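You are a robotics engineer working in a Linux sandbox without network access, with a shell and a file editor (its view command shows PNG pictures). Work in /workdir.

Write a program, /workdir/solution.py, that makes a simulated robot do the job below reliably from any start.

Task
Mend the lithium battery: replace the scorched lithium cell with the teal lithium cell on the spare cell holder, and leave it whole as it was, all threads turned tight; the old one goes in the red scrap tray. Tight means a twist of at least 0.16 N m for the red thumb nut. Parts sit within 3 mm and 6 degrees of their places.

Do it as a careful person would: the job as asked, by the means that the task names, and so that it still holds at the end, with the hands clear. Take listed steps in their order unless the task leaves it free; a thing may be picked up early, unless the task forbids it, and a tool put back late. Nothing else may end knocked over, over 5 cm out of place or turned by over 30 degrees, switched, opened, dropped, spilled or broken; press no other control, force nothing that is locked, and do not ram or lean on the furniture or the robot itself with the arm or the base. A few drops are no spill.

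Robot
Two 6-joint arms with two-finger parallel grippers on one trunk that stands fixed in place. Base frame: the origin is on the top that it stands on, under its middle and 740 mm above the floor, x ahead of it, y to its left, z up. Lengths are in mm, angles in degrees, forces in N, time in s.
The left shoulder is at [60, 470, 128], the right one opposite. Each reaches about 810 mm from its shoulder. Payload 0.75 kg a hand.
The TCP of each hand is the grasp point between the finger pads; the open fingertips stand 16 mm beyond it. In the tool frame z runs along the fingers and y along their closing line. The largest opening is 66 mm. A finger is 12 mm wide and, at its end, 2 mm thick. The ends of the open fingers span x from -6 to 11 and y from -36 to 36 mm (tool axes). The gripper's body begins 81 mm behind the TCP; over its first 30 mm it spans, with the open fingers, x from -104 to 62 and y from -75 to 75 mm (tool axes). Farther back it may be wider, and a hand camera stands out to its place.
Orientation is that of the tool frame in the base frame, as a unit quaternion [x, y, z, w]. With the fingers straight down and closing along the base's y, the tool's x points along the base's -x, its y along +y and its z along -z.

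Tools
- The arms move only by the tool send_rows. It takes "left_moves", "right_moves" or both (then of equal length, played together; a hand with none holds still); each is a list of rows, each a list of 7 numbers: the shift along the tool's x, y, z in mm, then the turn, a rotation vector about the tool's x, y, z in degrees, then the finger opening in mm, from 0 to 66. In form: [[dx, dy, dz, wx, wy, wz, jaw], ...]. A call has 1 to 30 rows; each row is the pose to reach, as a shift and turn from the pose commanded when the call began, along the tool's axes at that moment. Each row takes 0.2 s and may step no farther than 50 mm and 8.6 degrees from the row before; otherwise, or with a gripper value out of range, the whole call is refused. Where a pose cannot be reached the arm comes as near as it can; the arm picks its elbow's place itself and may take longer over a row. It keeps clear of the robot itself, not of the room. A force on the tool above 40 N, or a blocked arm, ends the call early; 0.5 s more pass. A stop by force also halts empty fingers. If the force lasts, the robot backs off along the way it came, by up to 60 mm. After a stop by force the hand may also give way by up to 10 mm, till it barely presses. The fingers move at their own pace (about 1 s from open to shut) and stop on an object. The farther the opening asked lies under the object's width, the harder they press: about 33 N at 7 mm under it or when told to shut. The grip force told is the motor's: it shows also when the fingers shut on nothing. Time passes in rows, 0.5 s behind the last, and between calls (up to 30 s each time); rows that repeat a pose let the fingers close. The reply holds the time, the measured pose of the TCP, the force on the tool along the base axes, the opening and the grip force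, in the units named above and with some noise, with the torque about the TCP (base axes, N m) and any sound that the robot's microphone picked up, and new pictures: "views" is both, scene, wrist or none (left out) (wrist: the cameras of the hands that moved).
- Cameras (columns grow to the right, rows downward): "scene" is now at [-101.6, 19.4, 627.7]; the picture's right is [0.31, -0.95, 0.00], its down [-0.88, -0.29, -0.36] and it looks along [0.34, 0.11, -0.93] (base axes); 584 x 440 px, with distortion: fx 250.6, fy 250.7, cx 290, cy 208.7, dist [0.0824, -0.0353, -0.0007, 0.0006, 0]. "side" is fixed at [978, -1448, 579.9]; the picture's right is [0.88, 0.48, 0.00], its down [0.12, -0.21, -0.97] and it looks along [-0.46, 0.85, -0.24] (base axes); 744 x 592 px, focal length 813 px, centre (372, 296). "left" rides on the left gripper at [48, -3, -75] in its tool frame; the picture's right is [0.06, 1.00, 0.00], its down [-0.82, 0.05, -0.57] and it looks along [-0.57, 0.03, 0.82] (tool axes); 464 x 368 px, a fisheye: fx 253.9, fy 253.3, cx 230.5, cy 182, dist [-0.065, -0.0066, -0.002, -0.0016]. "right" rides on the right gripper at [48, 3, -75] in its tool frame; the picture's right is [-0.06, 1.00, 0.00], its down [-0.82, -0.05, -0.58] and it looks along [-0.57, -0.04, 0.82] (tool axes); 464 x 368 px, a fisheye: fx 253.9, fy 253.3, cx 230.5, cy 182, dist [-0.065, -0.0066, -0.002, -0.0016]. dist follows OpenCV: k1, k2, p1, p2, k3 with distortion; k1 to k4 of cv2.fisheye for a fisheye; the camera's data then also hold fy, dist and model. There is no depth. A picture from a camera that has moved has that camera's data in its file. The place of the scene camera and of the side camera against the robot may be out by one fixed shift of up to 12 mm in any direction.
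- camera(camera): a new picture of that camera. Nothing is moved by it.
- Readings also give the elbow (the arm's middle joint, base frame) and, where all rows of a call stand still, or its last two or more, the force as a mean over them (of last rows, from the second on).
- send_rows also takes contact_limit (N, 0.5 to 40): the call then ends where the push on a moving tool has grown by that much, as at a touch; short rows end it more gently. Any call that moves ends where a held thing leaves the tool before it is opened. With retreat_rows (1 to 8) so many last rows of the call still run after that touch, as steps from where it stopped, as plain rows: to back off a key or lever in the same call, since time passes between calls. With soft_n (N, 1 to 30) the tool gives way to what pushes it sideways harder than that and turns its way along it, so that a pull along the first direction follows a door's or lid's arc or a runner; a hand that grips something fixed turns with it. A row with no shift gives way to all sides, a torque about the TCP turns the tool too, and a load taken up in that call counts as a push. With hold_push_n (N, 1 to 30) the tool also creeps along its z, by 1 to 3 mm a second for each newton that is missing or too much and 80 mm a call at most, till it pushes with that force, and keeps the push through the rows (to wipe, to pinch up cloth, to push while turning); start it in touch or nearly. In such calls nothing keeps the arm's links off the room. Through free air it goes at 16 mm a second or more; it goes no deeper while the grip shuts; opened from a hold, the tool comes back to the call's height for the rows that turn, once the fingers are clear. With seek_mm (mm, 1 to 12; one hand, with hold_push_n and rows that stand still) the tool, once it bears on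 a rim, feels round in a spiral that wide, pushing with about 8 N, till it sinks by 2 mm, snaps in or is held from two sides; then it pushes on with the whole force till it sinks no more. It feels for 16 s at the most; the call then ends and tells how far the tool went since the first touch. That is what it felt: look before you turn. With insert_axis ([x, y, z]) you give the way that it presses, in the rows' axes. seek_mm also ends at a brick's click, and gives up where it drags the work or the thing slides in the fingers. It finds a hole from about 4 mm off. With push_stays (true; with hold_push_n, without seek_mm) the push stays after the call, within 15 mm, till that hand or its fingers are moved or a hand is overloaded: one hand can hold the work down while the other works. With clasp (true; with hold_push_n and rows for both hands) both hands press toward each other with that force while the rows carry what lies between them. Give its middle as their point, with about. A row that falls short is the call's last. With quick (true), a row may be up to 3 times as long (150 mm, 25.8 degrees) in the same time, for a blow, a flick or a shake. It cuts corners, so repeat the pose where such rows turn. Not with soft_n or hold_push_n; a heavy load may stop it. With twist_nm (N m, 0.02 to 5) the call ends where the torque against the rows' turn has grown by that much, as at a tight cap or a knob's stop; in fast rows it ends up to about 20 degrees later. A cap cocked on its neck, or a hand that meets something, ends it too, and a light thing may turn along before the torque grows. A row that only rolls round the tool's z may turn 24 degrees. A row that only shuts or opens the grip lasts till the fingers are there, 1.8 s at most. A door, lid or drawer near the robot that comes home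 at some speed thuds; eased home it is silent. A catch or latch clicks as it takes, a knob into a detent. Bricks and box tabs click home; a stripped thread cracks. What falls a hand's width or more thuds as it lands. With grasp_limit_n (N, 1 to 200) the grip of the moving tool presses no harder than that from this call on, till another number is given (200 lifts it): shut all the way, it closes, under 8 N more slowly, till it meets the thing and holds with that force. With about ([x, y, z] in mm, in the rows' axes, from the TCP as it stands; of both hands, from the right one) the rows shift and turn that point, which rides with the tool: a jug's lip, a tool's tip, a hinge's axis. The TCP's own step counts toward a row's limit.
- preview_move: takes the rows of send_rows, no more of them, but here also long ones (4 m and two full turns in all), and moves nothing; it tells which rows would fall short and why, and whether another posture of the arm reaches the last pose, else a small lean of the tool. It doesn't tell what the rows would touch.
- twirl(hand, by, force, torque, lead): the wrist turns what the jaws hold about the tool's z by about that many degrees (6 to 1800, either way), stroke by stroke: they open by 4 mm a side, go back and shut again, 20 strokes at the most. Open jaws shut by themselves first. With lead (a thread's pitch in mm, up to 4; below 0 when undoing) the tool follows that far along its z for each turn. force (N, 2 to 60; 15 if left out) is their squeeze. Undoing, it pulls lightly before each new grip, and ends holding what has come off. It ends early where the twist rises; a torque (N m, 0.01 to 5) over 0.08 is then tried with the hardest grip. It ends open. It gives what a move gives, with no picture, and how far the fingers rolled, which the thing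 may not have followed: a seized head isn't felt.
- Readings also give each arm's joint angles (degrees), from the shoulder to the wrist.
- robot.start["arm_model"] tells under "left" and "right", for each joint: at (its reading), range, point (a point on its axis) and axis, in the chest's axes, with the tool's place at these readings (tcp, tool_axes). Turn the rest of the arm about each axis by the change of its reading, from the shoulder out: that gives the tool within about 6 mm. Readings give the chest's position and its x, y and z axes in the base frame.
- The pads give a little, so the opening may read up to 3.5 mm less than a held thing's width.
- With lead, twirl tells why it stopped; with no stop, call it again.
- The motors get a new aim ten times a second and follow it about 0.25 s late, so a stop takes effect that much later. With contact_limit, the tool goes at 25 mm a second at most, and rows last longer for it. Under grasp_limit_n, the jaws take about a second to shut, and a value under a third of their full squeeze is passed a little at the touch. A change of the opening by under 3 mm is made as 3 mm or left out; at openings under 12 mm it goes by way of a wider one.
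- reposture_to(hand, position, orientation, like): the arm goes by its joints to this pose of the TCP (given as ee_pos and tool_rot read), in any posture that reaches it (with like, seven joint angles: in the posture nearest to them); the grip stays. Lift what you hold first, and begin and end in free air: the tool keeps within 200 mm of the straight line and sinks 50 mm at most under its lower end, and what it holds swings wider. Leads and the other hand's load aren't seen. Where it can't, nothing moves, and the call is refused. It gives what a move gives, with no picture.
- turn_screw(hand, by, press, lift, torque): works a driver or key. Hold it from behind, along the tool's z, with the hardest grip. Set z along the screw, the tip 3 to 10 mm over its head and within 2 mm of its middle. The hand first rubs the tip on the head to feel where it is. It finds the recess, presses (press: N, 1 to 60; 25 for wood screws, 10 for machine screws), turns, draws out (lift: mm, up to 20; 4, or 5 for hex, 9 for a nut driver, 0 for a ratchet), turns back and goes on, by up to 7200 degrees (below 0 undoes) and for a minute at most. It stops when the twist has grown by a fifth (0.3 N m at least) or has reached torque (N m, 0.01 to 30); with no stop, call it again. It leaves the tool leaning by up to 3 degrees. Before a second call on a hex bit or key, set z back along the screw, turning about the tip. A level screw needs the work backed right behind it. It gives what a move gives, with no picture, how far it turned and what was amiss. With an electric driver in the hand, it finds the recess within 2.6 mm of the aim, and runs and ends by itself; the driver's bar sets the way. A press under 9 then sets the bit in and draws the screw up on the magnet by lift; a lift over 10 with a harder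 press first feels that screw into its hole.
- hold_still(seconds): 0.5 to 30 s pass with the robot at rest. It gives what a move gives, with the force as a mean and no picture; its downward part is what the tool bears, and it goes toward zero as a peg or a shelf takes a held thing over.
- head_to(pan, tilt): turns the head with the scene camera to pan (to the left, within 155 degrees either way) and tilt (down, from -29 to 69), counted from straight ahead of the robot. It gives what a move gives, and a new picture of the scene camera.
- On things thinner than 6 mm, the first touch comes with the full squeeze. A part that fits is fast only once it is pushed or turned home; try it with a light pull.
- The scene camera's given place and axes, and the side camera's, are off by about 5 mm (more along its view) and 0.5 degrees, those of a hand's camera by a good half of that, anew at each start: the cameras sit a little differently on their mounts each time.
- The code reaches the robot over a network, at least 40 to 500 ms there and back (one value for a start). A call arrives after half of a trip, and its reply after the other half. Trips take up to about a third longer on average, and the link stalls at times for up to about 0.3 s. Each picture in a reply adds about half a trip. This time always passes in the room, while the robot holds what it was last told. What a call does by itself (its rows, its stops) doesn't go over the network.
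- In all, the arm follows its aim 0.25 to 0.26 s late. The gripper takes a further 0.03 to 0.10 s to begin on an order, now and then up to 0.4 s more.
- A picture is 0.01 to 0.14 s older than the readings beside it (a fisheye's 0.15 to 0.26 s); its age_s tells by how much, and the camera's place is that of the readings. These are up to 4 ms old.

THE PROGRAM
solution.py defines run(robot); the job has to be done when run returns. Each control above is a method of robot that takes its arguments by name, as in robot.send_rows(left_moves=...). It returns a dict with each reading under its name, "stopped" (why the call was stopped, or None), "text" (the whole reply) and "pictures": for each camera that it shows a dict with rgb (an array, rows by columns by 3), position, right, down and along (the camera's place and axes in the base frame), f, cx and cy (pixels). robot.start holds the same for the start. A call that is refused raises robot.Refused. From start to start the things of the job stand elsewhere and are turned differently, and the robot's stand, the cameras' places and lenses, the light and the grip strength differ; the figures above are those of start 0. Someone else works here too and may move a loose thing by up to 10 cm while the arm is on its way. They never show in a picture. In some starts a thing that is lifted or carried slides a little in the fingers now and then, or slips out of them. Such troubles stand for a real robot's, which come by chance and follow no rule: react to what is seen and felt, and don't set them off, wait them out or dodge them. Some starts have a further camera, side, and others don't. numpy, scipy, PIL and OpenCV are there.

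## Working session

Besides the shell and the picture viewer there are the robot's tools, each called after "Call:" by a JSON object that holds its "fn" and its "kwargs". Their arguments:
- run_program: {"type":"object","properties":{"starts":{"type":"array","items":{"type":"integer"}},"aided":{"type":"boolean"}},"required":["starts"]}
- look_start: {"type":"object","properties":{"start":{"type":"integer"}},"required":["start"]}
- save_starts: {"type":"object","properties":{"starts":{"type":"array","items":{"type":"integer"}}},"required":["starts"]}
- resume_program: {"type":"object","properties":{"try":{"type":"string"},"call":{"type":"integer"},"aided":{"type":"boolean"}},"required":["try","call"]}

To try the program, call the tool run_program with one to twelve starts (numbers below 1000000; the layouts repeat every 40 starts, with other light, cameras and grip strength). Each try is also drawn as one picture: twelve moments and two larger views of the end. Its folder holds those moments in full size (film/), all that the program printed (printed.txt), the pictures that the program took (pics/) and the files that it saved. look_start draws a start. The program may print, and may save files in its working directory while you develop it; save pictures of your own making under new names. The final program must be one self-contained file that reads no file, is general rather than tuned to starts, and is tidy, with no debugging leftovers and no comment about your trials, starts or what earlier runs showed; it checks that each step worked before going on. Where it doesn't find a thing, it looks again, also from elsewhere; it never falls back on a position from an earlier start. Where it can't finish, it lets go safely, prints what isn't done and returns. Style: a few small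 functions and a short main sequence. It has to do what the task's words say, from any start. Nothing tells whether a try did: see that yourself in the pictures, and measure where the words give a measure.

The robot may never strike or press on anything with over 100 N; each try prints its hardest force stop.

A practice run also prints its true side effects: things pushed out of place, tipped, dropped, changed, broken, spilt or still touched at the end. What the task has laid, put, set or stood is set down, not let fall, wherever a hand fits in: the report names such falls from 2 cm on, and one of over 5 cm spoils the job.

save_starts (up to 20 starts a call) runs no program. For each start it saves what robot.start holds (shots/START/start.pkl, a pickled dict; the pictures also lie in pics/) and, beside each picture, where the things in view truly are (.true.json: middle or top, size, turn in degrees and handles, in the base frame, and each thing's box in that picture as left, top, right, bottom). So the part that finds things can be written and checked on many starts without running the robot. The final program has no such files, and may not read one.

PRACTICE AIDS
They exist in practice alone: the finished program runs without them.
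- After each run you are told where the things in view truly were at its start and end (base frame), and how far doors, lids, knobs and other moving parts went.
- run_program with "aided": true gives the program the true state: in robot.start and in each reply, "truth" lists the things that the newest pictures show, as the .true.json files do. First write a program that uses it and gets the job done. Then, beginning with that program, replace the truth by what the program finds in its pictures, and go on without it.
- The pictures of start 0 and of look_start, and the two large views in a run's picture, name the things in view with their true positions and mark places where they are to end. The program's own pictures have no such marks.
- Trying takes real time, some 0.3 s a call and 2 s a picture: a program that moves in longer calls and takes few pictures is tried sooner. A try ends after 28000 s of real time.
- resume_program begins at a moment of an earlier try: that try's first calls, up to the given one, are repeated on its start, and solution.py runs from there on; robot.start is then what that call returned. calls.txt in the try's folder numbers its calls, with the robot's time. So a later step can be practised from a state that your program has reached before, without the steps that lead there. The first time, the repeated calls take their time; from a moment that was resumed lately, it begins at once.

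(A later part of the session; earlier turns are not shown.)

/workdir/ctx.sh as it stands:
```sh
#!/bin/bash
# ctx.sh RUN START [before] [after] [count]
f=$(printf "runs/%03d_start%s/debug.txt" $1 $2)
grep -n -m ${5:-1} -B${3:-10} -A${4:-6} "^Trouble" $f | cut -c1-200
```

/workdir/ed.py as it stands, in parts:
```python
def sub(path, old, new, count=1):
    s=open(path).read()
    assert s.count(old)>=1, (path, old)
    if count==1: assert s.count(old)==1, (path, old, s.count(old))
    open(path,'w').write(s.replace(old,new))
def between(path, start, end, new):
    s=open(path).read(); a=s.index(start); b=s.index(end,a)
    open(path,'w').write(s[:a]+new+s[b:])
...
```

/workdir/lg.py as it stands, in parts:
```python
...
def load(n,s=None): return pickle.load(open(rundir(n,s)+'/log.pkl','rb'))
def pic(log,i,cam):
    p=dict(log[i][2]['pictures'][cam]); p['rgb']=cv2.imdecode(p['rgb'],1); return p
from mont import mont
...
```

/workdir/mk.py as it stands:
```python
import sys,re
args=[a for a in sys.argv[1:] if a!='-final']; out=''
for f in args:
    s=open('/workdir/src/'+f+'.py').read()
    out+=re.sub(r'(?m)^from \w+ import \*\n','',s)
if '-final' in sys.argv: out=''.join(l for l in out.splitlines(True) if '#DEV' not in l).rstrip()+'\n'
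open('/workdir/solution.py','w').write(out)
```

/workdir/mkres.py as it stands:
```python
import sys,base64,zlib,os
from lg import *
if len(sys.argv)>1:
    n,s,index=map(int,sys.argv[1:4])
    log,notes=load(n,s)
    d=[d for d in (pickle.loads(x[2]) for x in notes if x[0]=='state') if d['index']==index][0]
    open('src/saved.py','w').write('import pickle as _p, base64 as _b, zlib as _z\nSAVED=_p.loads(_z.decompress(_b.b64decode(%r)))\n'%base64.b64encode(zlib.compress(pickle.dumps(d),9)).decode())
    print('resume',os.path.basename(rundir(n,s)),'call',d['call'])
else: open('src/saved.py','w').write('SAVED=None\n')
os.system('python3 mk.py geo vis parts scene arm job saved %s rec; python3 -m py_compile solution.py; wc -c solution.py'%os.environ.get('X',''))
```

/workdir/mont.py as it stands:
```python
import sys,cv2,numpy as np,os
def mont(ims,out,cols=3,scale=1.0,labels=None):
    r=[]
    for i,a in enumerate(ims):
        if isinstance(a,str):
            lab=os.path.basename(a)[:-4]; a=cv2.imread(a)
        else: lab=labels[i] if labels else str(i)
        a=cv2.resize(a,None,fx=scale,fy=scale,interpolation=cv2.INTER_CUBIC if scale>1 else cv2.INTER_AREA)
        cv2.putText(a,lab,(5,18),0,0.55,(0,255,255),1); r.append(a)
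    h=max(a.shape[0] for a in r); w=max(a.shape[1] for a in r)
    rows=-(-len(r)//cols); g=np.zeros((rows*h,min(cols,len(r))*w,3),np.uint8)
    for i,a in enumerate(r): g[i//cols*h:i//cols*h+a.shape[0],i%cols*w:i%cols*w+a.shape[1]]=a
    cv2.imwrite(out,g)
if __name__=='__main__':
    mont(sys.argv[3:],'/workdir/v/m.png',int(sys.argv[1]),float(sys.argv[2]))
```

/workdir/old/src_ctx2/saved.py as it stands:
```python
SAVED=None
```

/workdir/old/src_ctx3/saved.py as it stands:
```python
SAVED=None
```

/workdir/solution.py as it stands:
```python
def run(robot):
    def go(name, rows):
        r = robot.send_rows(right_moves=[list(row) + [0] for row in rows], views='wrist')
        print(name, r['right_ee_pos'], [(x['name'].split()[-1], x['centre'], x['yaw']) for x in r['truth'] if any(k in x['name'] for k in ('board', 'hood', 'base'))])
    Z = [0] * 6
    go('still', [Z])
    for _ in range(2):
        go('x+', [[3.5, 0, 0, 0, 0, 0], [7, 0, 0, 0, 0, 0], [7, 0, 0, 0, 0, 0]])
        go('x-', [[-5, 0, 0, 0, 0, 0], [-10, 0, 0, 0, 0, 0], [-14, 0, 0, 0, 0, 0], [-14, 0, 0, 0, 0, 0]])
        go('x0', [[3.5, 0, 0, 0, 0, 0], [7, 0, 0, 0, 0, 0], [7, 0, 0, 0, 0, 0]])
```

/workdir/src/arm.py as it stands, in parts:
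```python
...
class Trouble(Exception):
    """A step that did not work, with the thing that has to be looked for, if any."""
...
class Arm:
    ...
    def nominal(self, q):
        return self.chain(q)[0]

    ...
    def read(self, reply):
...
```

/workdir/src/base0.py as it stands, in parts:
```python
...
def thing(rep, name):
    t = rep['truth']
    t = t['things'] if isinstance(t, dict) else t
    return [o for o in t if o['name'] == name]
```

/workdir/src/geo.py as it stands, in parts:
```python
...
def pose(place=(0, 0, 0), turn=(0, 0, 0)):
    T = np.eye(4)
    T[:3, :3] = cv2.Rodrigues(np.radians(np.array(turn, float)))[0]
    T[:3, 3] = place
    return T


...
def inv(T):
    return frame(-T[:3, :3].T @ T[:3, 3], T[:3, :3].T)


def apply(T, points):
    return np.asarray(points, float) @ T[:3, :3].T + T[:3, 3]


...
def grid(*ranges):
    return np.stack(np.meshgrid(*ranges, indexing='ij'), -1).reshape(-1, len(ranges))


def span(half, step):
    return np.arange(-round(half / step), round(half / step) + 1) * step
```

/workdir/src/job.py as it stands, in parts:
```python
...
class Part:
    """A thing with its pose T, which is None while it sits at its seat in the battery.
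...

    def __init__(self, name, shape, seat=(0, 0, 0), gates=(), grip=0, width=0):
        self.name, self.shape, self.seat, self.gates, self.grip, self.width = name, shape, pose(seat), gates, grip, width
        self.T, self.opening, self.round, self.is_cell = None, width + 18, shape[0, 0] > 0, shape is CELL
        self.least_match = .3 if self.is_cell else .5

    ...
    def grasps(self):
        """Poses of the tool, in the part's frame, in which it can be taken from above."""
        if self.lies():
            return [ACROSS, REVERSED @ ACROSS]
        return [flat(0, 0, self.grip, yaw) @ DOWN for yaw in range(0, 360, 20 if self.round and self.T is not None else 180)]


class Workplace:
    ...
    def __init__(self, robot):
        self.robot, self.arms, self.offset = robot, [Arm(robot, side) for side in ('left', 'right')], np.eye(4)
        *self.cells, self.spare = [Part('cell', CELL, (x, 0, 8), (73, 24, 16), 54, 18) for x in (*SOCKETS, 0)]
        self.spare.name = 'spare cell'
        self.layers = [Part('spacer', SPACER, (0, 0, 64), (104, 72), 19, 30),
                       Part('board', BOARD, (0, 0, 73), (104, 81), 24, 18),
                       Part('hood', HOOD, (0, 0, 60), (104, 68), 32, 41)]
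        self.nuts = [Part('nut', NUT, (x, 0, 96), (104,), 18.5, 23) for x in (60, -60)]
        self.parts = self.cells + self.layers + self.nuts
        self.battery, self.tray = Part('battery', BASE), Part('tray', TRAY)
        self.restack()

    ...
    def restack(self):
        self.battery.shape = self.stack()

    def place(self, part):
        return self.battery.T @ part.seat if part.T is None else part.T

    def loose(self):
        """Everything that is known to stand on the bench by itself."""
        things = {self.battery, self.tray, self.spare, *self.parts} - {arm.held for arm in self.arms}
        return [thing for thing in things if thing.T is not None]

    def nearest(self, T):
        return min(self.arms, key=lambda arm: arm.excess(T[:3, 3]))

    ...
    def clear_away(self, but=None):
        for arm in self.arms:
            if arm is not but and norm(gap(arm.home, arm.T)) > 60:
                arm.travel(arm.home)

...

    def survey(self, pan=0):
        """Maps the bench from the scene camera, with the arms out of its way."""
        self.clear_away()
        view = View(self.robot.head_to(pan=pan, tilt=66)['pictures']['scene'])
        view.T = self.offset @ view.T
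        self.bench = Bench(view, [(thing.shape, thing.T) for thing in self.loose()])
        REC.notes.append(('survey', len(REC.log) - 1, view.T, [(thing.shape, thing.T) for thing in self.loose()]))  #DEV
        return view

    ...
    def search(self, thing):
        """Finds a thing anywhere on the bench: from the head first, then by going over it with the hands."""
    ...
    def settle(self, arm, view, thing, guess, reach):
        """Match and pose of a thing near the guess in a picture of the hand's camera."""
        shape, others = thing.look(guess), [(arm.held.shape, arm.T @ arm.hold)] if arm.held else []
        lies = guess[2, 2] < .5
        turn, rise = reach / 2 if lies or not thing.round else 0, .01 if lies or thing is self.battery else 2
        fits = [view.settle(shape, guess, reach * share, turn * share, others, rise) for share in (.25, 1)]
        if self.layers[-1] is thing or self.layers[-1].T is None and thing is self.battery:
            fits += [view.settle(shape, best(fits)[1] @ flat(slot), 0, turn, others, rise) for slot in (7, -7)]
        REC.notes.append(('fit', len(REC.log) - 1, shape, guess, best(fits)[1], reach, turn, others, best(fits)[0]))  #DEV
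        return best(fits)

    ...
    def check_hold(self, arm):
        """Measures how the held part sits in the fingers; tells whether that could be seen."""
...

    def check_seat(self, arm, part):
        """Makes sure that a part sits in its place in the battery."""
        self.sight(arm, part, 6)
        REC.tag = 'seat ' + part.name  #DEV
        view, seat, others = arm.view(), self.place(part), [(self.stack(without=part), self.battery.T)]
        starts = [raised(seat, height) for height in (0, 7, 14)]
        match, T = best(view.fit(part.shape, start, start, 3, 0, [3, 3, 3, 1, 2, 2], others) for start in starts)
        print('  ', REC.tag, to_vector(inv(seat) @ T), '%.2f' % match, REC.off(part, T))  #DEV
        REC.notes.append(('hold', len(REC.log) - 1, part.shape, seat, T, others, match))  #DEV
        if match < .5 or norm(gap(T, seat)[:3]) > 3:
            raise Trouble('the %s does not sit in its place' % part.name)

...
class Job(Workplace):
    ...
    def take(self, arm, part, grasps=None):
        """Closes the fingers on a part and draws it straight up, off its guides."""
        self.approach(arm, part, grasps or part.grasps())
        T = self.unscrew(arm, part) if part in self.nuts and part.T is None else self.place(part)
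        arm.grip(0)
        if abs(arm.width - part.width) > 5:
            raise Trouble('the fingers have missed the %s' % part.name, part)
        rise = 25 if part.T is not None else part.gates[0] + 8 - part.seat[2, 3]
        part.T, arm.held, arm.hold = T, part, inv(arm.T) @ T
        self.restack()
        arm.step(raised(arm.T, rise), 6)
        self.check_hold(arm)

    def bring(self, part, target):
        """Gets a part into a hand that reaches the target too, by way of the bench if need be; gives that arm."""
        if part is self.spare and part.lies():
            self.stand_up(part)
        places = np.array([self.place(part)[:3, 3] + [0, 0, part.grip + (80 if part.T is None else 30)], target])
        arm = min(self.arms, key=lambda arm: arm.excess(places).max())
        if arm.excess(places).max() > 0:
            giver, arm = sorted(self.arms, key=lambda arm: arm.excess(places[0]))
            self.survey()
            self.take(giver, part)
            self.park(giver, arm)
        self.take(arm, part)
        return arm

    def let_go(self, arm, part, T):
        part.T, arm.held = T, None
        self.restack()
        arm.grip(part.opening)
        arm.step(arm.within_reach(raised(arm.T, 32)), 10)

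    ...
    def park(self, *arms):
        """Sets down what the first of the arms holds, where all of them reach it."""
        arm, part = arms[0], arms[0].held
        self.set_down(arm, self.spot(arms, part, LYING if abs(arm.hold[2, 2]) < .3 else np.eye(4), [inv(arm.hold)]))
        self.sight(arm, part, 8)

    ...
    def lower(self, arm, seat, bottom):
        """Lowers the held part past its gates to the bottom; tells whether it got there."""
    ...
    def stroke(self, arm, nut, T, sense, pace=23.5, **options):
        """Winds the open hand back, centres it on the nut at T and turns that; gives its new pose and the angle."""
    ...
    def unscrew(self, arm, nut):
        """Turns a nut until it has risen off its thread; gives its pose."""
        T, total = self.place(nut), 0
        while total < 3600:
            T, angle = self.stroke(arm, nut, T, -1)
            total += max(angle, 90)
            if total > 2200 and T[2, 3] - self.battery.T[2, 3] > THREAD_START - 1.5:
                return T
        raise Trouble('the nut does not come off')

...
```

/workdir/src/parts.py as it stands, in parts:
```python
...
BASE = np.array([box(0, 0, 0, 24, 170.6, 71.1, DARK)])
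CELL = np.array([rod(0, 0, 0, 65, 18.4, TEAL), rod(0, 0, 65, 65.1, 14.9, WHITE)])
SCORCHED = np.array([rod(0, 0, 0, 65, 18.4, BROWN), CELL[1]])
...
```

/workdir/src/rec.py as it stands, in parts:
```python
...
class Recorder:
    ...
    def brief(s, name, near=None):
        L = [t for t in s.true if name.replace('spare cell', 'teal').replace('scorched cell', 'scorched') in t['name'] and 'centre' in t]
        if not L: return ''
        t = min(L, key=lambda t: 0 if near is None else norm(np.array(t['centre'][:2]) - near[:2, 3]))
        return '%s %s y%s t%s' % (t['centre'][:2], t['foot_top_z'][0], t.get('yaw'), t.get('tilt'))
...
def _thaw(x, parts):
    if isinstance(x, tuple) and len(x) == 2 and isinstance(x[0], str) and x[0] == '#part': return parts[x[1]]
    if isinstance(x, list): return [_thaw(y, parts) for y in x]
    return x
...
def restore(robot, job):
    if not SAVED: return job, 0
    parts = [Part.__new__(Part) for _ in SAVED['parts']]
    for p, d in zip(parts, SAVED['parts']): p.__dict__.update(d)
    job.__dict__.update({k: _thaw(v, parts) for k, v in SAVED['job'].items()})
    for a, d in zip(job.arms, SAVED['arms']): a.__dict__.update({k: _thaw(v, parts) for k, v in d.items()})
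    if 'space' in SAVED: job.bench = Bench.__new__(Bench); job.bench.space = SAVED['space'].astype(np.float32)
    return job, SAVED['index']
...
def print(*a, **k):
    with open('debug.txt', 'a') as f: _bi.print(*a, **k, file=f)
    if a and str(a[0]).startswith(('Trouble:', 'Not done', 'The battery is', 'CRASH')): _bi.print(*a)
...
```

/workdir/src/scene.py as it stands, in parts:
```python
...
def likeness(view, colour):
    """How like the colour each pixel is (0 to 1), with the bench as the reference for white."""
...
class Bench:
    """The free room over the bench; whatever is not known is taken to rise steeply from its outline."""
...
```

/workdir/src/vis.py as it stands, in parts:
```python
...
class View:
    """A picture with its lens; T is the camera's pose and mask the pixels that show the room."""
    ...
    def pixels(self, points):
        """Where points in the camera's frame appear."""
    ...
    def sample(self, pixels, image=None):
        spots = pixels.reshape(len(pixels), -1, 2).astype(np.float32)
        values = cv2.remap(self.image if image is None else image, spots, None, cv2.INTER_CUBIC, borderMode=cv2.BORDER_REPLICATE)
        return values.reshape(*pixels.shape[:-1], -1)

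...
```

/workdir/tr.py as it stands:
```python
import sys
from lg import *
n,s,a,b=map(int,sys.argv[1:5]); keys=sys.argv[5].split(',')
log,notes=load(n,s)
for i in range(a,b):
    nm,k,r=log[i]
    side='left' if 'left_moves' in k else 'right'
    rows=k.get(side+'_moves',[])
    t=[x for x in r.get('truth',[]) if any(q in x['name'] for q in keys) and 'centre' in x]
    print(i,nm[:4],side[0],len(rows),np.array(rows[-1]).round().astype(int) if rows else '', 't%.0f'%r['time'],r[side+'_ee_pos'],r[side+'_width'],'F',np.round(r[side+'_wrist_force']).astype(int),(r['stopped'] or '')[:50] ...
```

View /workdir/v/m.png

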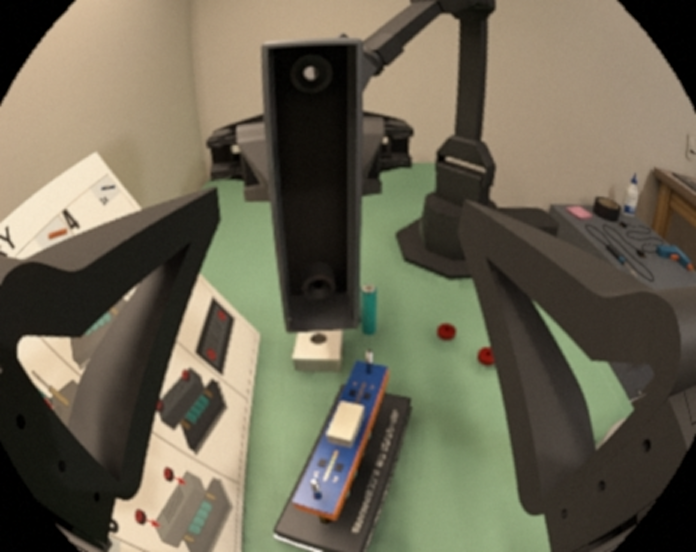

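```bash
cd /workdir; python3 - <<'E'
from lg import *
from vis import *
log,notes=load(31,41)
ims=[]
for i in (93,101,111,227):
    p=pic(log,i,'scene'); v=View(p); c=v.pixels(apply(inv(v.T),np.array([[267,-79,80.]])))[0].astype(int)
    ims.append(cv2.resize(p['rgb'][c[1]-60:c[1]+40,c[0]-60:c[0]+60,::-1],None,fx=5,fy=5,interpolation=cv2.INTER_CUBIC))
cv2.imwrite('v/m.png',np.vstack([np.hstack(ims[:2]),np.hstack(ims[2:])]))
E
grep -h "side effects" runs/027_start41/*.txt runs/027_start64/*.txt | head; ls runs/027_start41; ls runs | wc -l; grep -l "== 4 " runs/*/debug.txt | wc -l
```

```text
calls.txt
debug.txt
film
film.png
log.pkl
pics
printed.txt
solution.py
81
33
```

View /workdir/v/m.png

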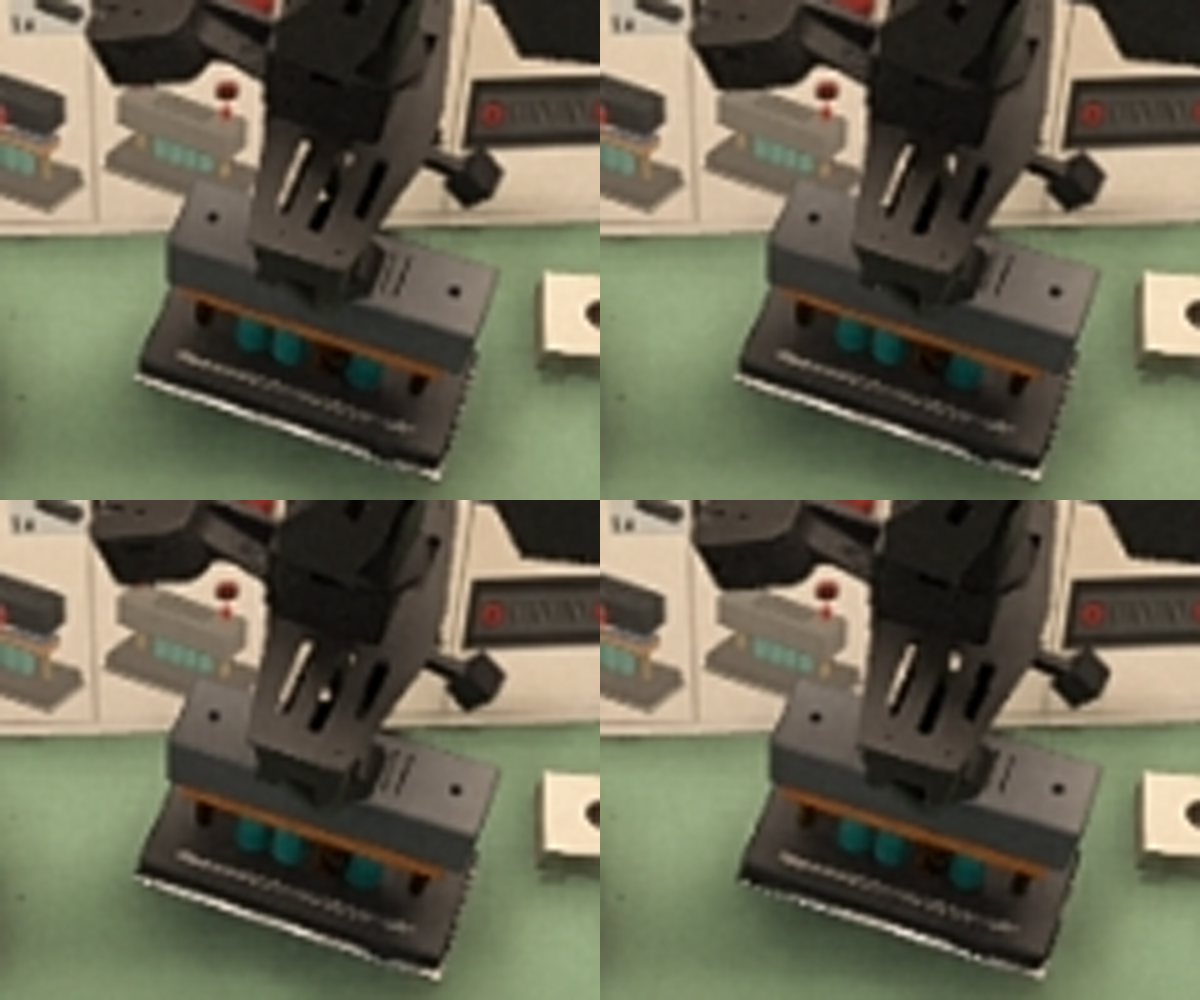

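```bash
cd /workdir; python3 - <<'E'
import glob,re
for f in sorted(glob.glob('runs/027_*/debug.txt')):
    seq=[];out=[]
    for l in open(f):
        m=re.search(r'stroke (-?\d+) z ([\d.]+)',l)
        if m: seq.append(float(m[2]))
        if l.startswith('==') or l.startswith('Trouble'):
            if seq: out.append(' '.join('%.1f'%(z-96) for z in seq)); seq=[]
    print(f[9:16],' | '.join(out))
E
python3 tr.py 27 69 228 240 teal | cut -c1-220
```

```text
start40 0.1 0.3 0.6 1.1 1.4 2.1 2.6 3.3 | -0.7 -0.7 -0.3 -0.1 0.7 1.3 2.0 2.6 2.6 3.0 | 1.3 1.1 0.7 0.0 -0.3 -0.2 -0.7 | 3.8 3.4 2.7 2.0 1.6 0.8 0.1
start41 -1.0 -0.9 -0.4 0.2 0.8 1.7 2.5 2.6 3.0 | -0.5 -0.5 -0.2 0.3 1.2 1.8 2.5 3.2
start44 -0.8 -1.2 -1.0 -0.6 0.3 0.8 1.4 2.2 2.4 2.7 2.7 2.8 | 1.7 2.3 2.6 2.7 2.5 2.7 2.7 2.6 2.7 2.7 2.5 2.6 | 1.5 2.5 2.8 2.6 2.6 2.9 2.7 2.5 2.6 2.6 2.5 2.2 | 1.7 2.4 2.4 2.5 2.5 2.4 2.3 2.2 2.2 2.4 2.3 2.4 | 1.8 2.2 2.3 2.4 2.4 2.4 2.9 | -0.4 -0.3 0.4 0.7 1.3 2.0 2.8 3.1 | 3.3 3.0 2.8 2.1 1.7 1.1 0.5 | 1.9 1.2 0.9 0.5 0.7 0.6 0.1
start45 -0.7 -0.5 0.3 0.7 1.5 2.1 2.8 | -0.8 -0.9 -0.4 0.4 1.2 1.8 2.5 3.1 | 2.9 3.1 3.0 2.4 1.5 0.9 0.4 | 4.1 3.6 3.1 2.4 1.7 1.2 0.5
start46 -0.5 -0.5 0.2 0.6 1.2 2.1 2.6 3.4 | -1.2 -1.1 -0.5 -0.1 0.6 1.1 1.8 2.5 2.8 | 1.9 1.3 0.6 0.1 -0.6 -0.9 -1.8 | 2.6 2.4 2.1 2.0 1.6 0.9 0.4
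start47 -0.5 -0.1 0.0 0.8 1.3 2.0 2.6 3.1 | -0.3 0.1 0.4 1.3 1.7 2.4 2.8 | 2.7 2.2 1.6 0.9 0.2 -0.6 -1.4 | 3.0 2.8 2.2 1.7 1.3 0.8 0.0
start50 -0.6 -0.3 0.0 0.9 1.4 1.9 2.6 3.4 | -0.7 0.0 0.4 1.1 1.7 2.3 3.1 | 3.8 3.6 3.4 3.0 2.2 1.4 0.5 | 4.3 4.0 3.4 2.6 2.1 1.2 0.6
start57 -0.6 -0.5 -0.1 0.6 1.2 1.9 2.7 3.2 | -0.8 -0.5 0.0 0.4 1.0 1.7 2.4 2.9
start60 -0.2 -0.2 0.4 1.2 1.7 2.4 3.3 | -0.7 -0.5 -0.1 0.5 1.3 1.9 2.6 3.4 | 4.3 3.3 2.8 2.1 1.8 0.7 0.0 | 3.7 3.2 2.5 1.7 1.3 0.5 -0.5
start63 -0.6 -0.2 0.2 0.8 1.2 1.8 2.6 2.9 | -0.6 -0.6 -0.4 0.0 0.8 1.7 2.0 2.8 3.2 | 2.0 1.6 1.3 1.7 1.2 0.8 | 4.2 3.7 3.1 2.4 1.9 1.2 0.5
start64 -0.4 0.0 0.2 0.8 1.7 2.2 3.1 | 0.2 0.8 1.6 2.0 3.2 3.7 4.4
start69 -0.8 -0.9 -0.3 0.3 0.9 1.5 2.0 2.6 3.0 | -0.4 -0.4 -0.2 0.8 1.3 2.0 2.7 3.2 | 3.5 3.2 3.0 2.4 1.9 1.1 0.6 | 3.0 2.8 1.9 1.3 0.8 0.3 -0.6
228 send r 5 [ 0  0 14  0  0  0 36] t598 [289.3, -239.1, 55.0] 35.7 F [5 7 1]  [('cell', [134, 76, 41], -110.0, 0), ('cell', [127, 57, 41], -110.0, 0), ('cell', [287, -243, 37], -109.0, 0), ('cell', [113, 17, 41], -110.0
229 send r 4 [ 1  0  0  0  0  0 36] t600 [288.1, -240.3, 54.0] 35.7 F [-2 -3 -3]  [('cell', [134, 76, 41], -110.0, 0), ('cell', [127, 57, 41], -110.0, 0), ('cell', [287, -243, 37], -109.0, 0), ('cell', [113, 17, 41], -11
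230 send r 1 [0 0 0 0 0 0 0] t601 [288.3, -240.0, 54.0] 16.8 F [5 5 2]  [('cell', [134, 76, 41], -110.0, 0), ('cell', [127, 57, 41], -110.0, 0), ('cell', [287, -244, 37], -109.0, 1), ('cell', [113, 17, 41], -110.0, 0)] 
231 send r 8 [  0   1 -25   0   0   0   0] t603 [287.5, -240.6, 76.6] 16.8 F [ 2  0 -4]  [('cell', [134, 76, 41], -110.0, 0), ('cell', [127, 57, 41], -110.0, 0), ('cell', [287, -244, 59], -110.0, 1), ('cell', [113, 17, 4
232 send r 1 [0 0 0 0 0 0 0] t604 [287.5, -240.5, 76.7] 16.8 F [ 1  0 -4]  [('cell', [134, 76, 41], -110.0, 0), ('cell', [127, 57, 41], -110.0, 0), ('cell', [287, -244, 59], -110.0, 1), ('cell', [113, 17, 41], -110.0, 0)
233 send r 7 [   0    3 -105    0    0    0    0] t607 [285.0, -239.5, 182.3] 16.8 F [ 0  0 -4]  [('cell', [134, 76, 41], -110.0, 0), ('cell', [127, 57, 41], -110.0, 0), ('cell', [285, -243, 165], -109.0, 1), ('cell', [1
234 send r 14 [-76 339   9   0   1 -32   0] t611 [126.6, 68.2, 179.2] 16.8 F [ -1 -13  -2]  [('cell', [134, 76, 41], -110.0, 0), ('cell', [127, 57, 41], -110.0, 0), ('cell', [129, 64, 163], -78.0, 1), ('cell', [113, 17, 
235 send r 1 [0 0 0 0 0 0 0] t612 [126.6, 68.3, 179.1] 16.8 F [ -2 -16  -5]  [('cell', [134, 76, 41], -110.0, 0), ('cell', [127, 57, 41], -110.0, 0), ('cell', [129, 64, 163], -78.0, 1), ('cell', [113, 17, 41], -110.0, 0)
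236 send r 4 [ 2 -1 14  0  1  2  0] t614 [126.5, 68.0, 160.4] 16.8 F [0 6 2]  [('cell', [134, 76, 41], -110.0, 0), ('cell', [127, 57, 41], -110.0, 0), ('cell', [128, 63, 144], -79.0, 2), ('cell', [113, 17, 41], -110.0, 0
237 send r 4 [ 1  0 -5  0  0  0  0] t616 [127.1, 66.7, 158.8] 16.8 F [ -2 -20 -11]  [('cell', [134, 76, 41], -110.0, 0), ('cell', [127, 57, 41], -110.0, 0), ('cell', [129, 62, 143], -80.0, 2), ('cell', [113, 17, 41], -11
238 send r 4 [ 0  0 -4  0  0  0  0] t617 [126.6, 66.8, 161.6] 16.8 F [1 4 2] stopped in row 4 (right hand): the force on the to [('cell', [134, 76, 41], -110.0, 0), ('cell', [127, 57, 41], -110.0, 0), ('cell', [128, 62, 
239 send r 4 [  2   1 -36  -2  -3   0   0] t619 [124.8, 65.2, 191.5] 16.8 F [ -3 -20 -12]  [('cell', [134, 76, 41], -110.0, 0), ('cell', [127, 57, 41], -110.0, 0), ('cell', [127, 61, 175], -80.0, 2), ('cell', [113, 17, 4
```

```bash
cd /workdir; ./ctx.sh 27 60 6 3 2 | cut -c1-200; n=$(grep -m1 -A1 "^Trouble" runs/027_start60/debug.txt | grep -o "call [0-9]*" | cut -d' ' -f2); python3 tr.py 27 60 $((n-7)) $((n+2)) none | cut -c1-150
```

```text
88-   spot spare cell [  88 -144    0] 200 20.7876
89-   slid 0.51 0.52 [-0.5 -0.3 -0.6 -0.8 -1.9 -0.1]
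90-   hold spare cell [ 0.6 -0.2  0.7 -0.2  1.6  0. ] z 7.8 0.51 16.9 px 1.6 true [-4 -3  0] t89/88
91-   sight spare cell 25 spare cell [-1.3  1.1 -0.   0.3] 0.97
92-   sight spare cell 5 spare cell [ 1.5  0.5 -0.   0.1] 0.87
93-   STOP stopped in row 5 (right hand): the force on the tool passed its limit at 44 N (the readings are from after the stop); th []
94:Trouble: the right hand does not get to [ 110. -134.   19.]
95-   at call 264 t=586
96-   sight spare cell 25 spare cell [-1.9 -1.2 -0.   0. ] 0.91
97-   sight spare cell 5 spare cell [ 1.6  0.4 -0.  -0.2] 0.89
257 send r 4 [ 0 -1  1  0  0  0 36] t576 [110.1, -139.9, 31.6] 35.6 F [-1 -1  3]  [] 
258 send r 4 [ 0 -1  1  0  0  0 36] t577 [109.9, -140.0, 31.6] 35.6 F [0 1 3]  [] 
259 send r 4 [ 0 -1  0  0  0  0 36] t578 [109.8, -140.2, 31.7] 35.6 F [3 7 4]  [] 
260 send r 4 [ 0 -1  0  0  0  0 36] t580 [109.7, -140.3, 31.7] 35.6 F [ 4 13  4]  [] 
261 send r 5 [-7  0 12  0  0  0 36] t582 [110.7, -138.5, 29.4] 35.6 F [ 1 -5 19]  [] 
262 send r 5 [-1 -1  3  0  0  1 36] t583 [110.7, -138.5, 29.3] 35.6 F [ 1 -6 25]  [] 
263 send r 5 [-1 -1  3  0  0  1 36] t585 [110.8, -138.5, 29.3] 35.6 F [ 3 -4 31]  [] 
264 send r 5 [-1 -1  3  0  0  1 36] t586 [110.7, -138.1, 29.1] 35.6 F [ 0  2 -1] stopped in row 5 (right hand): the force on the to [] 
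265 send r 1 [ 0  0  0  0  0  0 54] t587 [110.8, -138.2, 29.1] 53.6 F [ 1  0 -1]  [] 
```

```bash
cd /workdir; python3 tr.py 27 60 250 276 none | cut -c1-110; python3 - <<'E'
from lg import *
log,notes=load(27,60)
ims=[]
for i in range(244,280):
    if 'right' in log[i][2]['pictures']: ims.append(pic(log,i,'right')['rgb'][:,:,::-1].copy()); cv2.putText(ims[-1],str(i),(5,20),0,.7,(0,255,255),2)
print(len(ims))
cv2.imwrite('v/m.png',np.vstack([np.hstack(ims[:3]),np.hstack(ims[3:6])]))
E
```

```text
250 send r 20 [ -1  -1  -1   0   0 138  66] t565 [91.0, -149.2, 146.2] 65.9 F [-2 -6 -6]  [] 
251 send r 8 [ 1 -1  0  0  0 44 66] t567 [91.4, -149.4, 147.2] 65.9 F [0 5 2]  [] 
252 send r 1 [ 0  0  0  0  0  0 66] t568 [91.4, -149.4, 147.2] 65.9 F [0 5 2]  [] 
253 send r 7 [-20   3  97  -2  31  -1  36] t570 [110.2, -142.2, 50.2] 35.6 F [ -6 -11  -2]  [] 
254 send r 1 [ 0  0  0  0  0  0 36] t571 [110.3, -142.0, 50.3] 35.6 F [-4 -8 -1]  [] 
255 send r 5 [-10   0  17   0   0   0  36] t573 [110.2, -140.6, 32.5] 35.6 F [2 1 1]  [] 
256 send r 4 [ 0 -1  2  0  0  0 36] t574 [110.3, -140.2, 32.1] 35.6 F [2 2 3]  [] 
257 send r 4 [ 0 -1  1  0  0  0 36] t576 [110.1, -139.9, 31.6] 35.6 F [-1 -1  3]  [] 
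258 send r 4 [ 0 -1  1  0  0  0 36] t577 [109.9, -140.0, 31.6] 35.6 F [0 1 3]  [] 
259 send r 4 [ 0 -1  0  0  0  0 36] t578 [109.8, -140.2, 31.7] 35.6 F [3 7 4]  [] 
260 send r 4 [ 0 -1  0  0  0  0 36] t580 [109.7, -140.3, 31.7] 35.6 F [ 4 13  4]  [] 
261 send r 5 [-7  0 12  0  0  0 36] t582 [110.7, -138.5, 29.4] 35.6 F [ 1 -5 19]  [] 
262 send r 5 [-1 -1  3  0  0  1 36] t583 [110.7, -138.5, 29.3] 35.6 F [ 1 -6 25]  [] 
263 send r 5 [-1 -1  3  0  0  1 36] t585 [110.8, -138.5, 29.3] 35.6 F [ 3 -4 31]  [] 
264 send r 5 [-1 -1  3  0  0  1 36] t586 [110.7, -138.1, 29.1] 35.6 F [ 0  2 -1] stopped in row 5 (right hand)
265 send r 1 [ 0  0  0  0  0  0 54] t587 [110.8, -138.2, 29.1] 53.6 F [ 1  0 -1]  [] 
266 send r 8 [ 19  -3 -25   2   1   3  54] t590 [108.8, -145.8, 57.5] 53.6 F [ 0  0 -2]  [] 
267 send r 9 [ 40  -2 -71   2 -31   2  54] t592 [111.3, -143.5, 138.6] 53.6 F [-2  4 -2]  [] 
268 send r 12 [ -24 -272 -171   -2    2    0   54] t595 [233.2, -379.6, 325.1] 53.6 F [-3  0 -7]  [] 
269 head r 0  t596 [233.3, -379.6, 325.3] 53.6 F [-3  0 -6]  [] 
270 send r 12 [ 73 273 175   1  -3  -2  66] t600 [61.8, -160.2, 145.9] 65.9 F [  2 -11  -7]  [] 
271 send r 1 [ 0  0  0  0  0  0 66] t600 [61.8, -160.0, 146.1] 65.9 F [  0 -10  -6]  [] 
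272 send r 7 [-21   2 100   0   1   0  36] t603 [82.7, -150.4, 47.0] 35.6 F [-1  2  0]  [] 
273 send r 1 [ 0  0  0  0  0  0 36] t603 [82.7, -150.4, 47.0] 35.6 F [0 1 1]  [] 
274 send r 5 [-1 -2 18  0  0  0 36] t605 [84.3, -151.9, 28.1] 35.6 F [ 0  1 -1]  [] 
275 send r 5 [ 0  0 14  0  0  0 36] t607 [85.1, -152.5, 14.0] 35.6 F [0 2 1]  [] 
6
```

View /workdir/v/m.png

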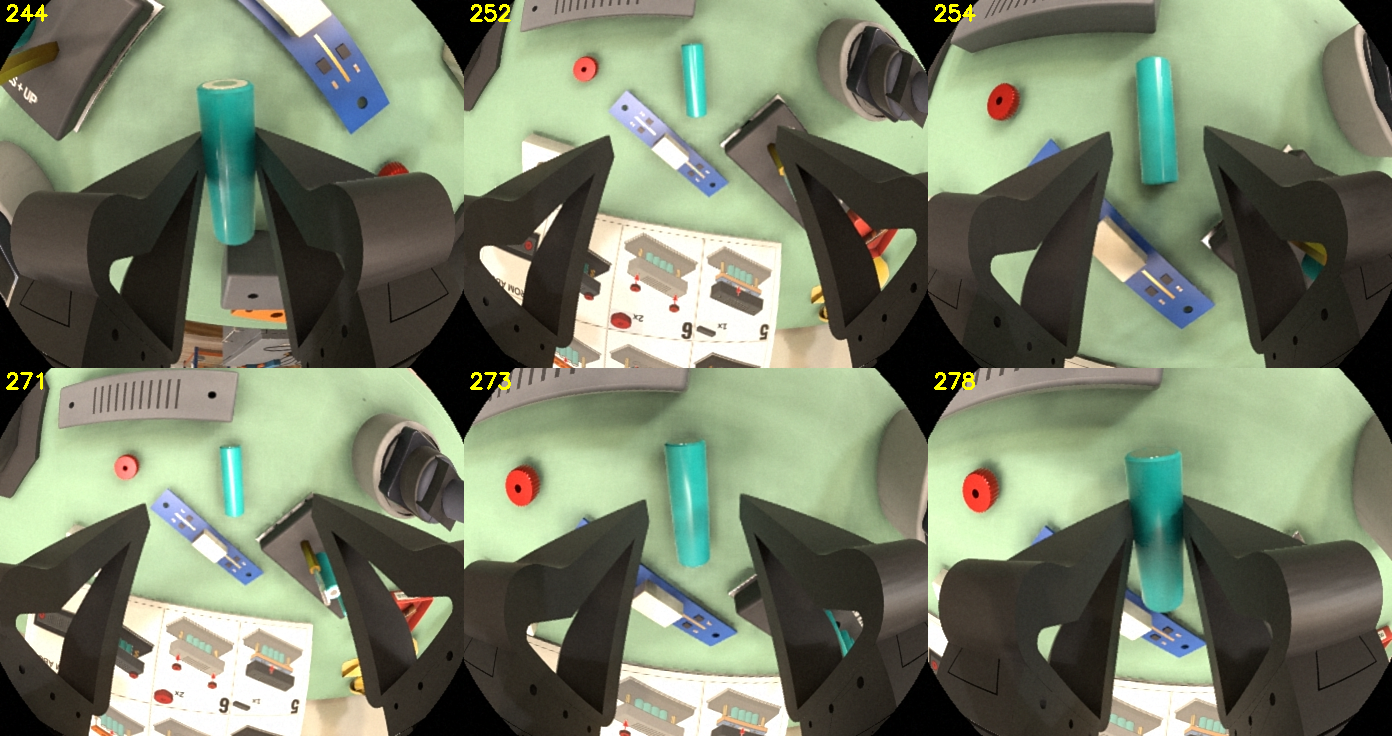

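```bash
cd /workdir; cp -r src old/src_ctx4; python3 - <<'E'
from ed import *
sub(J,'''    def __init__(self, name, shape, seat=(0, 0, 0), gates=(), grip=0, width=0):
        self.name, self.shape, self.seat, self.gates, self.grip, self.width = name, shape, pose(seat), gates, grip, width
        self.T, self.opening, self.round, self.is_cell = None, width + 18, shape[0, 0] > 0, shape is CELL''',
'''    def __init__(self, name, shape, seat=(0, 0, 0), gates=(), grip=0, width=0, play=18):
        self.name, self.shape, self.seat, self.gates, self.grip, self.width = name, shape, pose(seat), gates, grip, width
        self.T, self.opening, self.round, self.is_cell = None, width + play, shape[0, 0] > 0, shape is CELL''')
sub(J,'''        self.layers = [Part('spacer', SPACER, (0, 0, 64), (104, 72), 19, 30),
                       Part('board', BOARD, (0, 0, 73), (104, 81), 24, 18),
                       Part('hood', HOOD, (0, 0, 60), (104, 68), 32, 41)]
''','''        self.board = Part('board', BOARD, (0, 0, 73), (104, 81), 25, 18, play=7)
        self.hood = Part('hood', HOOD, (0, 0, 60), (104, 91, 68), 32, 41)
        self.layers = [Part('spacer', SPACER, (0, 0, 64), (104, 72), 19, 30), self.board, self.hood]
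''')
sub(J,'''    def survey(self, pan=0):
        """Maps the bench from the scene camera, with the arms out of its way."""
        self.clear_away()
        view = View(self.robot.head_to(pan=pan, tilt=66)['pictures']['scene'])
        view.T = self.offset @ view.T
        self.bench = Bench(view, [(thing.shape, thing.T) for thing in self.loose()])
''','''    def overview(self, pan=0):
        view = View(self.robot.head_to(pan=pan, tilt=66)['pictures']['scene'])
        view.T = self.offset @ view.T
        return view

    def survey(self, pan=0):
        """Maps the bench from the scene camera, with the arms out of its way."""
        self.clear_away()
        view, posts = self.overview(pan), [] if self.battery.T is None else [(POSTS, self.battery.T)]
        self.bench = Bench(view, [(thing.shape, thing.T) for thing in self.loose()] + posts)
''')
sub(P,"CELL = np.array","POSTS = np.array([box(0, 0, 24, 104, 140, 30, BRASS)])\nCELL = np.array")
sub(J,"if self.layers[-1] is thing or self.layers[-1].T is None and thing is self.battery:","if thing is self.hood or thing is self.battery and self.hood.T is None:")
sub(J,'''    def check_seat(self''','''    def board_is_gone(self):
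        """Tells from the head whether the spacer shows under the lifted hood where the board should."""
        view = self.overview()
        pixels = view.pixels(apply(inv(view.T) @ self.place(self.board), grid(span(70, 2), span(14, 2), [6.5])))
        blue, orange = ((view.sample(pixels, likeness(view, colour)) > .5).sum() for colour in (BLUE, ORANGE))
        print('   board: blue', blue, 'orange', orange, REC.brief('board'))  #DEV
        REC.notes.append(('board', len(REC.log) - 1, view.T, self.place(self.board)))  #DEV
        return orange > 10 * blue

    def check_seat(self''')
sub(J,"raise Trouble('the fingers have missed the %s' % part.name, part)","raise Trouble('the fingers have missed the %s' % part.name, None if part.T is None else part)")
sub(J,'''            self.take(arm, part)
            self.park(arm)

    def pick_out''','''            self.take(arm, part)
            if part is self.hood and self.board_is_gone() and self.lower(arm, self.battery.T @ part.seat, part.seat[2, 3]):
                self.let_go(arm, part, None)
                raise Trouble('the board sticks in the hood')
            self.park(arm)

    def pick_out''')
between(J,'''        T, total = self.place(nut), 0''','''        raise Trouble('the nut does not come off')''','''        T, total, rises = self.place(nut), 0, []
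        while total < 4500:
            T, angle = self.stroke(arm, nut, T, -1)
            total += max(angle, 90)
            rises.append(T[2, 3] - nut.seat[2, 3])
            if total > 2200 and rises[-1] > (2.8 if rises[-1] - rises[-3] > .5 else 1.5):
                return T
''')
E
grep -n -A10 "def unscrew" src/job.py; cat ed.py; python3 mkres.py
```

```text
438:    def unscrew(self, arm, nut):
439-        """Turns a nut until it has risen off its thread; gives its pose."""
440-        T, total, rises = self.place(nut), 0, []
441-        while total < 4500:
442-            T, angle = self.stroke(arm, nut, T, -1)
443-            total += max(angle, 90)
444-            rises.append(T[2, 3] - nut.seat[2, 3])
445-            if total > 2200 and rises[-1] > (2.8 if rises[-1] - rises[-3] > .5 else 1.5):
446-                return T
447-        raise Trouble('the nut does not come off')
448-
def sub(path, old, new, count=1):
    s=open(path).read()
    assert s.count(old)>=1, (path, old)
    if count==1: assert s.count(old)==1, (path, old, s.count(old))
    open(path,'w').write(s.replace(old,new))
def between(path, start, end, new):
    s=open(path).read(); a=s.index(start); b=s.index(end,a)
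    open(path,'w').write(s[:a]+new+s[b:])
G,V,P,S,A,J=['/workdir/src/%s.py'%n for n in 'geo vis parts scene arm job'.split()]
67741 solution.py
```

```bash
cd /workdir; python3 - <<'E'
from ed import *
sub('/workdir/src/rec.py',"    job.__dict__.update({k: _thaw(v, parts) for k, v in SAVED['job'].items()})\n","""    fresh = job.layers
    job.__dict__.update({k: _thaw(v, parts) for k, v in SAVED['job'].items()})
    job.board, job.hood = job.layers[1:]
    for p, f in zip(job.layers, fresh): p.gates, p.grip, p.opening = f.gates, f.grip, f.opening
""")
from lg import *
for s in (41,64):
    log,notes=load(27,s)
    print(s,[ (x[1],x[3]) for x in notes if x[0]=='view' and x[3]=='hold hood'][:1])
E
cat > src/exp14.py <<'E'

def stuck(job):
    part = job.hood; arm = job.nearest(job.place(part))
    for a in job.arms: a.read(job.robot.start); a.command = a.nominal(a.q + a.sag)
    arm.jaw = 0
    part.T = job.place(part); arm.held = part
    grasp = max(part.grasps(), key=lambda g: (part.T @ g)[:3, 0] @ arm.T[:3, 0])
    arm.hold = inv(grasp); job.restack(); job.check_hold(arm)
    if job.board_is_gone() and job.lower(arm, job.battery.T @ part.seat, part.seat[2, 3]):
        job.let_go(arm, part, None)
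        print('reseated')
    else:
        job.park(arm)

def steps(job):
    return [('x', print)] * 3 + [('stuck', stuck, job), ('hood', job.remove, job.hood), ('board', job.remove, job.board)]
E
X=exp14 python3 mkres.py 27 41 3
```

```text
41 [(130, 'hold hood')]
64 [(129, 'hold hood')]
632669 solution.py
resume 027_start41 call 118
```

Call:
{"fn": "resume_program", "kwargs": {"try": "027_start41", "call": 130, "aided": true}}

```text
start 41: the program ran to its end; ended at 414 s after 36 calls; force stops 0; side effects: none; picture: runs/037_start41/film.png
truly, at the start (base frame, mm): battery base middle [266.0, -79.0, 52.0], turned -112.0 degrees; teal lithium cell middle [278.0, -49.0, 41.0], turned -112.0 degrees; teal lithium cell middle [270.0, -69.0, 41.0], turned -112.0 degrees; teal lithium cell middle [233.0, -273.0, 33.0], turned 140.0 degrees; teal lithium cell middle [255.0, -108.0, 41.0], turned -112.0 degrees; grey battery hood middle [266.0, -79.0, 78.0], turned -112.0 degrees; red thumb nut middle [288.0, -23.0, 102.0], turned -112.0 degrees; red thumb nut middle [244.0, -135.0, 102.0], turned -112.0 degrees; scorched lithium cell middle [262.0, -89.0, 41.0], turned -112.0 degrees; red scrap tray top [241.0, 162.0, 4.0], turned -81.0 degrees; battery leaflet middle [459.0, -59.0, 133.0], turned -88.0 degrees; red scrap tray middle [241.0, 162.0, 14.0], turned -81.0 degrees; spare cell holder middle [293.0, -240.0, 11.0], turned -96.0 degrees; yellow polishing cloth middle [423.0, 310.0, 18.0], its own corners [[497.0, 290.0, 1.0], [512.0, 374.0, 7.0], [339.0, 287.0, 1.0], [414.0, 184.0, 1.0]], 29% lying open
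truly, at the end (base frame, mm): battery base middle [261.0, -101.0, 52.0], turned -113.0 degrees; teal lithium cell middle [273.0, -72.0, 41.0], turned -113.0 degrees; teal lithium cell middle [265.0, -92.0, 41.0], turned -114.0 degrees; teal lithium cell middle [233.0, -273.0, 33.0], turned 140.0 degrees; teal lithium cell middle [248.0, -130.0, 41.0], turned -113.0 degrees; orange cell spacer middle [261.0, -102.0, 71.0], turned -113.0 degrees; blue contact board middle [348.0, -117.0, 9.0], turned -89.0 degrees; grey battery hood middle [44.0, -240.0, 18.0], turned -80.0 degrees; red thumb nut middle [140.0, -250.0, 7.0], turned 74.0 degrees; red thumb nut middle [102.0, -201.0, 7.0], turned 133.0 degrees; scorched lithium cell middle [257.0, -111.0, 41.0], turned -113.0 degrees; red scrap tray top [241.0, 162.0, 4.0], turned -81.0 degrees; spare cell holder middle [293.0, -240.0, 11.0], turned -96.0 degrees; yellow polishing cloth middle [423.0, 310.0, 18.0], its own corners [[497.0, 290.0, 1.0], [512.0, 374.0, 7.0], [339.0, 287.0, 1.0], [414.0, 184.0, 1.0]], 29% lying open; red scrap tray middle [241.0, 162.0, 14.0], turned -81.0 degrees; battery leaflet middle [459.0, -59.0, 133.0], turned -88.0 degrees
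Trouble: the right hand does not get to [265. -81. 105.]
Trouble: the hood has slipped out of the fingers
Trouble: the right hand does not get to [  40. -260.  230.]
Trouble: the hood has slipped out of the fingers
Trouble: the right hand does not get to [  40. -260.  230.]
Not done: stuck, hood, board
```

```bash
cd /workdir; cut -c1-160 runs/037_start41/debug.txt; X=exp14 python3 mkres.py 27 64 3
```

```text
   hold hood [-1.1 -0.2 -0.5 -0.2  0.1 -0.2] z 32.5 0.92 41.0 px 3.9 true [ 1  4 -1] t0/0
   board: blue 0 orange 435 [267.0, -78.0] 121.0 y-111.0 t0
   gate 104 [-0.   0.2] [-0.2 -0.3 -0. ] at 98.1 true 97 t0
   gate 91 [-0.2  0.3] [-0.2 -0.1 -0.1] at 85.9 true 86 t0
Trouble: the right hand does not get to [265. -81. 105.]
   at call 131 t=370
   spot hood [  40 -240    0] 100 28.775198
   hold hood [-0.2 -0.   0.2 -0.1  0.4  0.2] z 32.3 0.97 41.0 px 1.6 true [4 0 0] t1/1
   sight hood 8 hood [ 0.5 -0.4  0.4 -0.1] 0.88
Trouble: the hood has slipped out of the fingers
   at call 147 t=402
scene hood [(0.97, array([  40., -256.,    0.]))]
   STOP None ['right hand out of reach, approached as far as the arm can: row 3 (row 3: joint 5 at its end (1 is at the shoulder); short by 20.0 mm and 2.0 degr
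Trouble: the right hand does not get to [  40. -260.  230.]
   at call 149 t=405
Trouble: the hood has slipped out of the fingers
   at call 151 t=409
scene hood [(0.97, array([  40., -256.,    0.]))]
   STOP None ['right hand out of reach, approached as far as the arm can: row 3 (row 3: joint 5 at its end (1 is at the shoulder); short by 12.0 mm and 1.0 degr
Trouble: the right hand does not get to [  40. -260.  230.]
   at call 153 t=412
Not done: stuck, hood, board
563789 solution.py
resume 027_start64 call 116
```

Call:
{"fn": "resume_program", "kwargs": {"try": "027_start64", "call": 129, "aided": true}}

```text
start 64: the program ran to its end; ended at 502 s after 66 calls; force stops 0; side effects: none; picture: runs/038_start64/film.png
truly, at the start (base frame, mm): battery base middle [135.0, -34.0, 52.0], turned 104.0 degrees; teal lithium cell middle [143.0, -64.0, 41.0], turned 104.0 degrees; teal lithium cell middle [137.0, -44.0, 41.0], turned 104.0 degrees; teal lithium cell middle [-43.0, 237.0, 33.0], turned -120.0 degrees; teal lithium cell middle [127.0, -3.0, 41.0], turned 104.0 degrees; grey battery hood middle [135.0, -34.0, 78.0], turned 104.0 degrees; red thumb nut middle [150.0, -92.0, 102.0], turned 104.0 degrees; red thumb nut middle [120.0, 24.0, 102.0], turned 104.0 degrees; scorched lithium cell middle [132.0, -24.0, 41.0], turned 104.0 degrees; red scrap tray top [0.0, -165.0, 4.0], turned 82.0 degrees; red scrap tray middle [0.0, -165.0, 14.0], turned 82.0 degrees
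truly, at the end (base frame, mm): battery base middle [136.0, -35.0, 52.0], turned 103.0 degrees; teal lithium cell middle [143.0, -65.0, 41.0], turned 103.0 degrees; teal lithium cell middle [139.0, -45.0, 41.0], turned 103.0 degrees; teal lithium cell middle [-43.0, 237.0, 33.0], turned -120.0 degrees; teal lithium cell middle [129.0, -4.0, 41.0], turned 103.0 degrees; orange cell spacer middle [136.0, -35.0, 71.0], turned 103.0 degrees; blue contact board middle [253.0, -314.0, 9.0], turned 80.0 degrees; grey battery hood middle [181.0, -267.0, 18.0], turned 59.0 degrees; red thumb nut middle [109.0, -244.0, 7.0], turned 16.0 degrees; red thumb nut middle [104.0, 239.0, 7.0], turned 18.0 degrees; scorched lithium cell middle [134.0, -24.0, 41.0], turned 103.0 degrees; red scrap tray top [0.0, -165.0, 4.0], turned 82.0 degrees; spare cell holder middle [-6.0, 308.0, 11.0], turned 87.0 degrees
The battery is mended.
```

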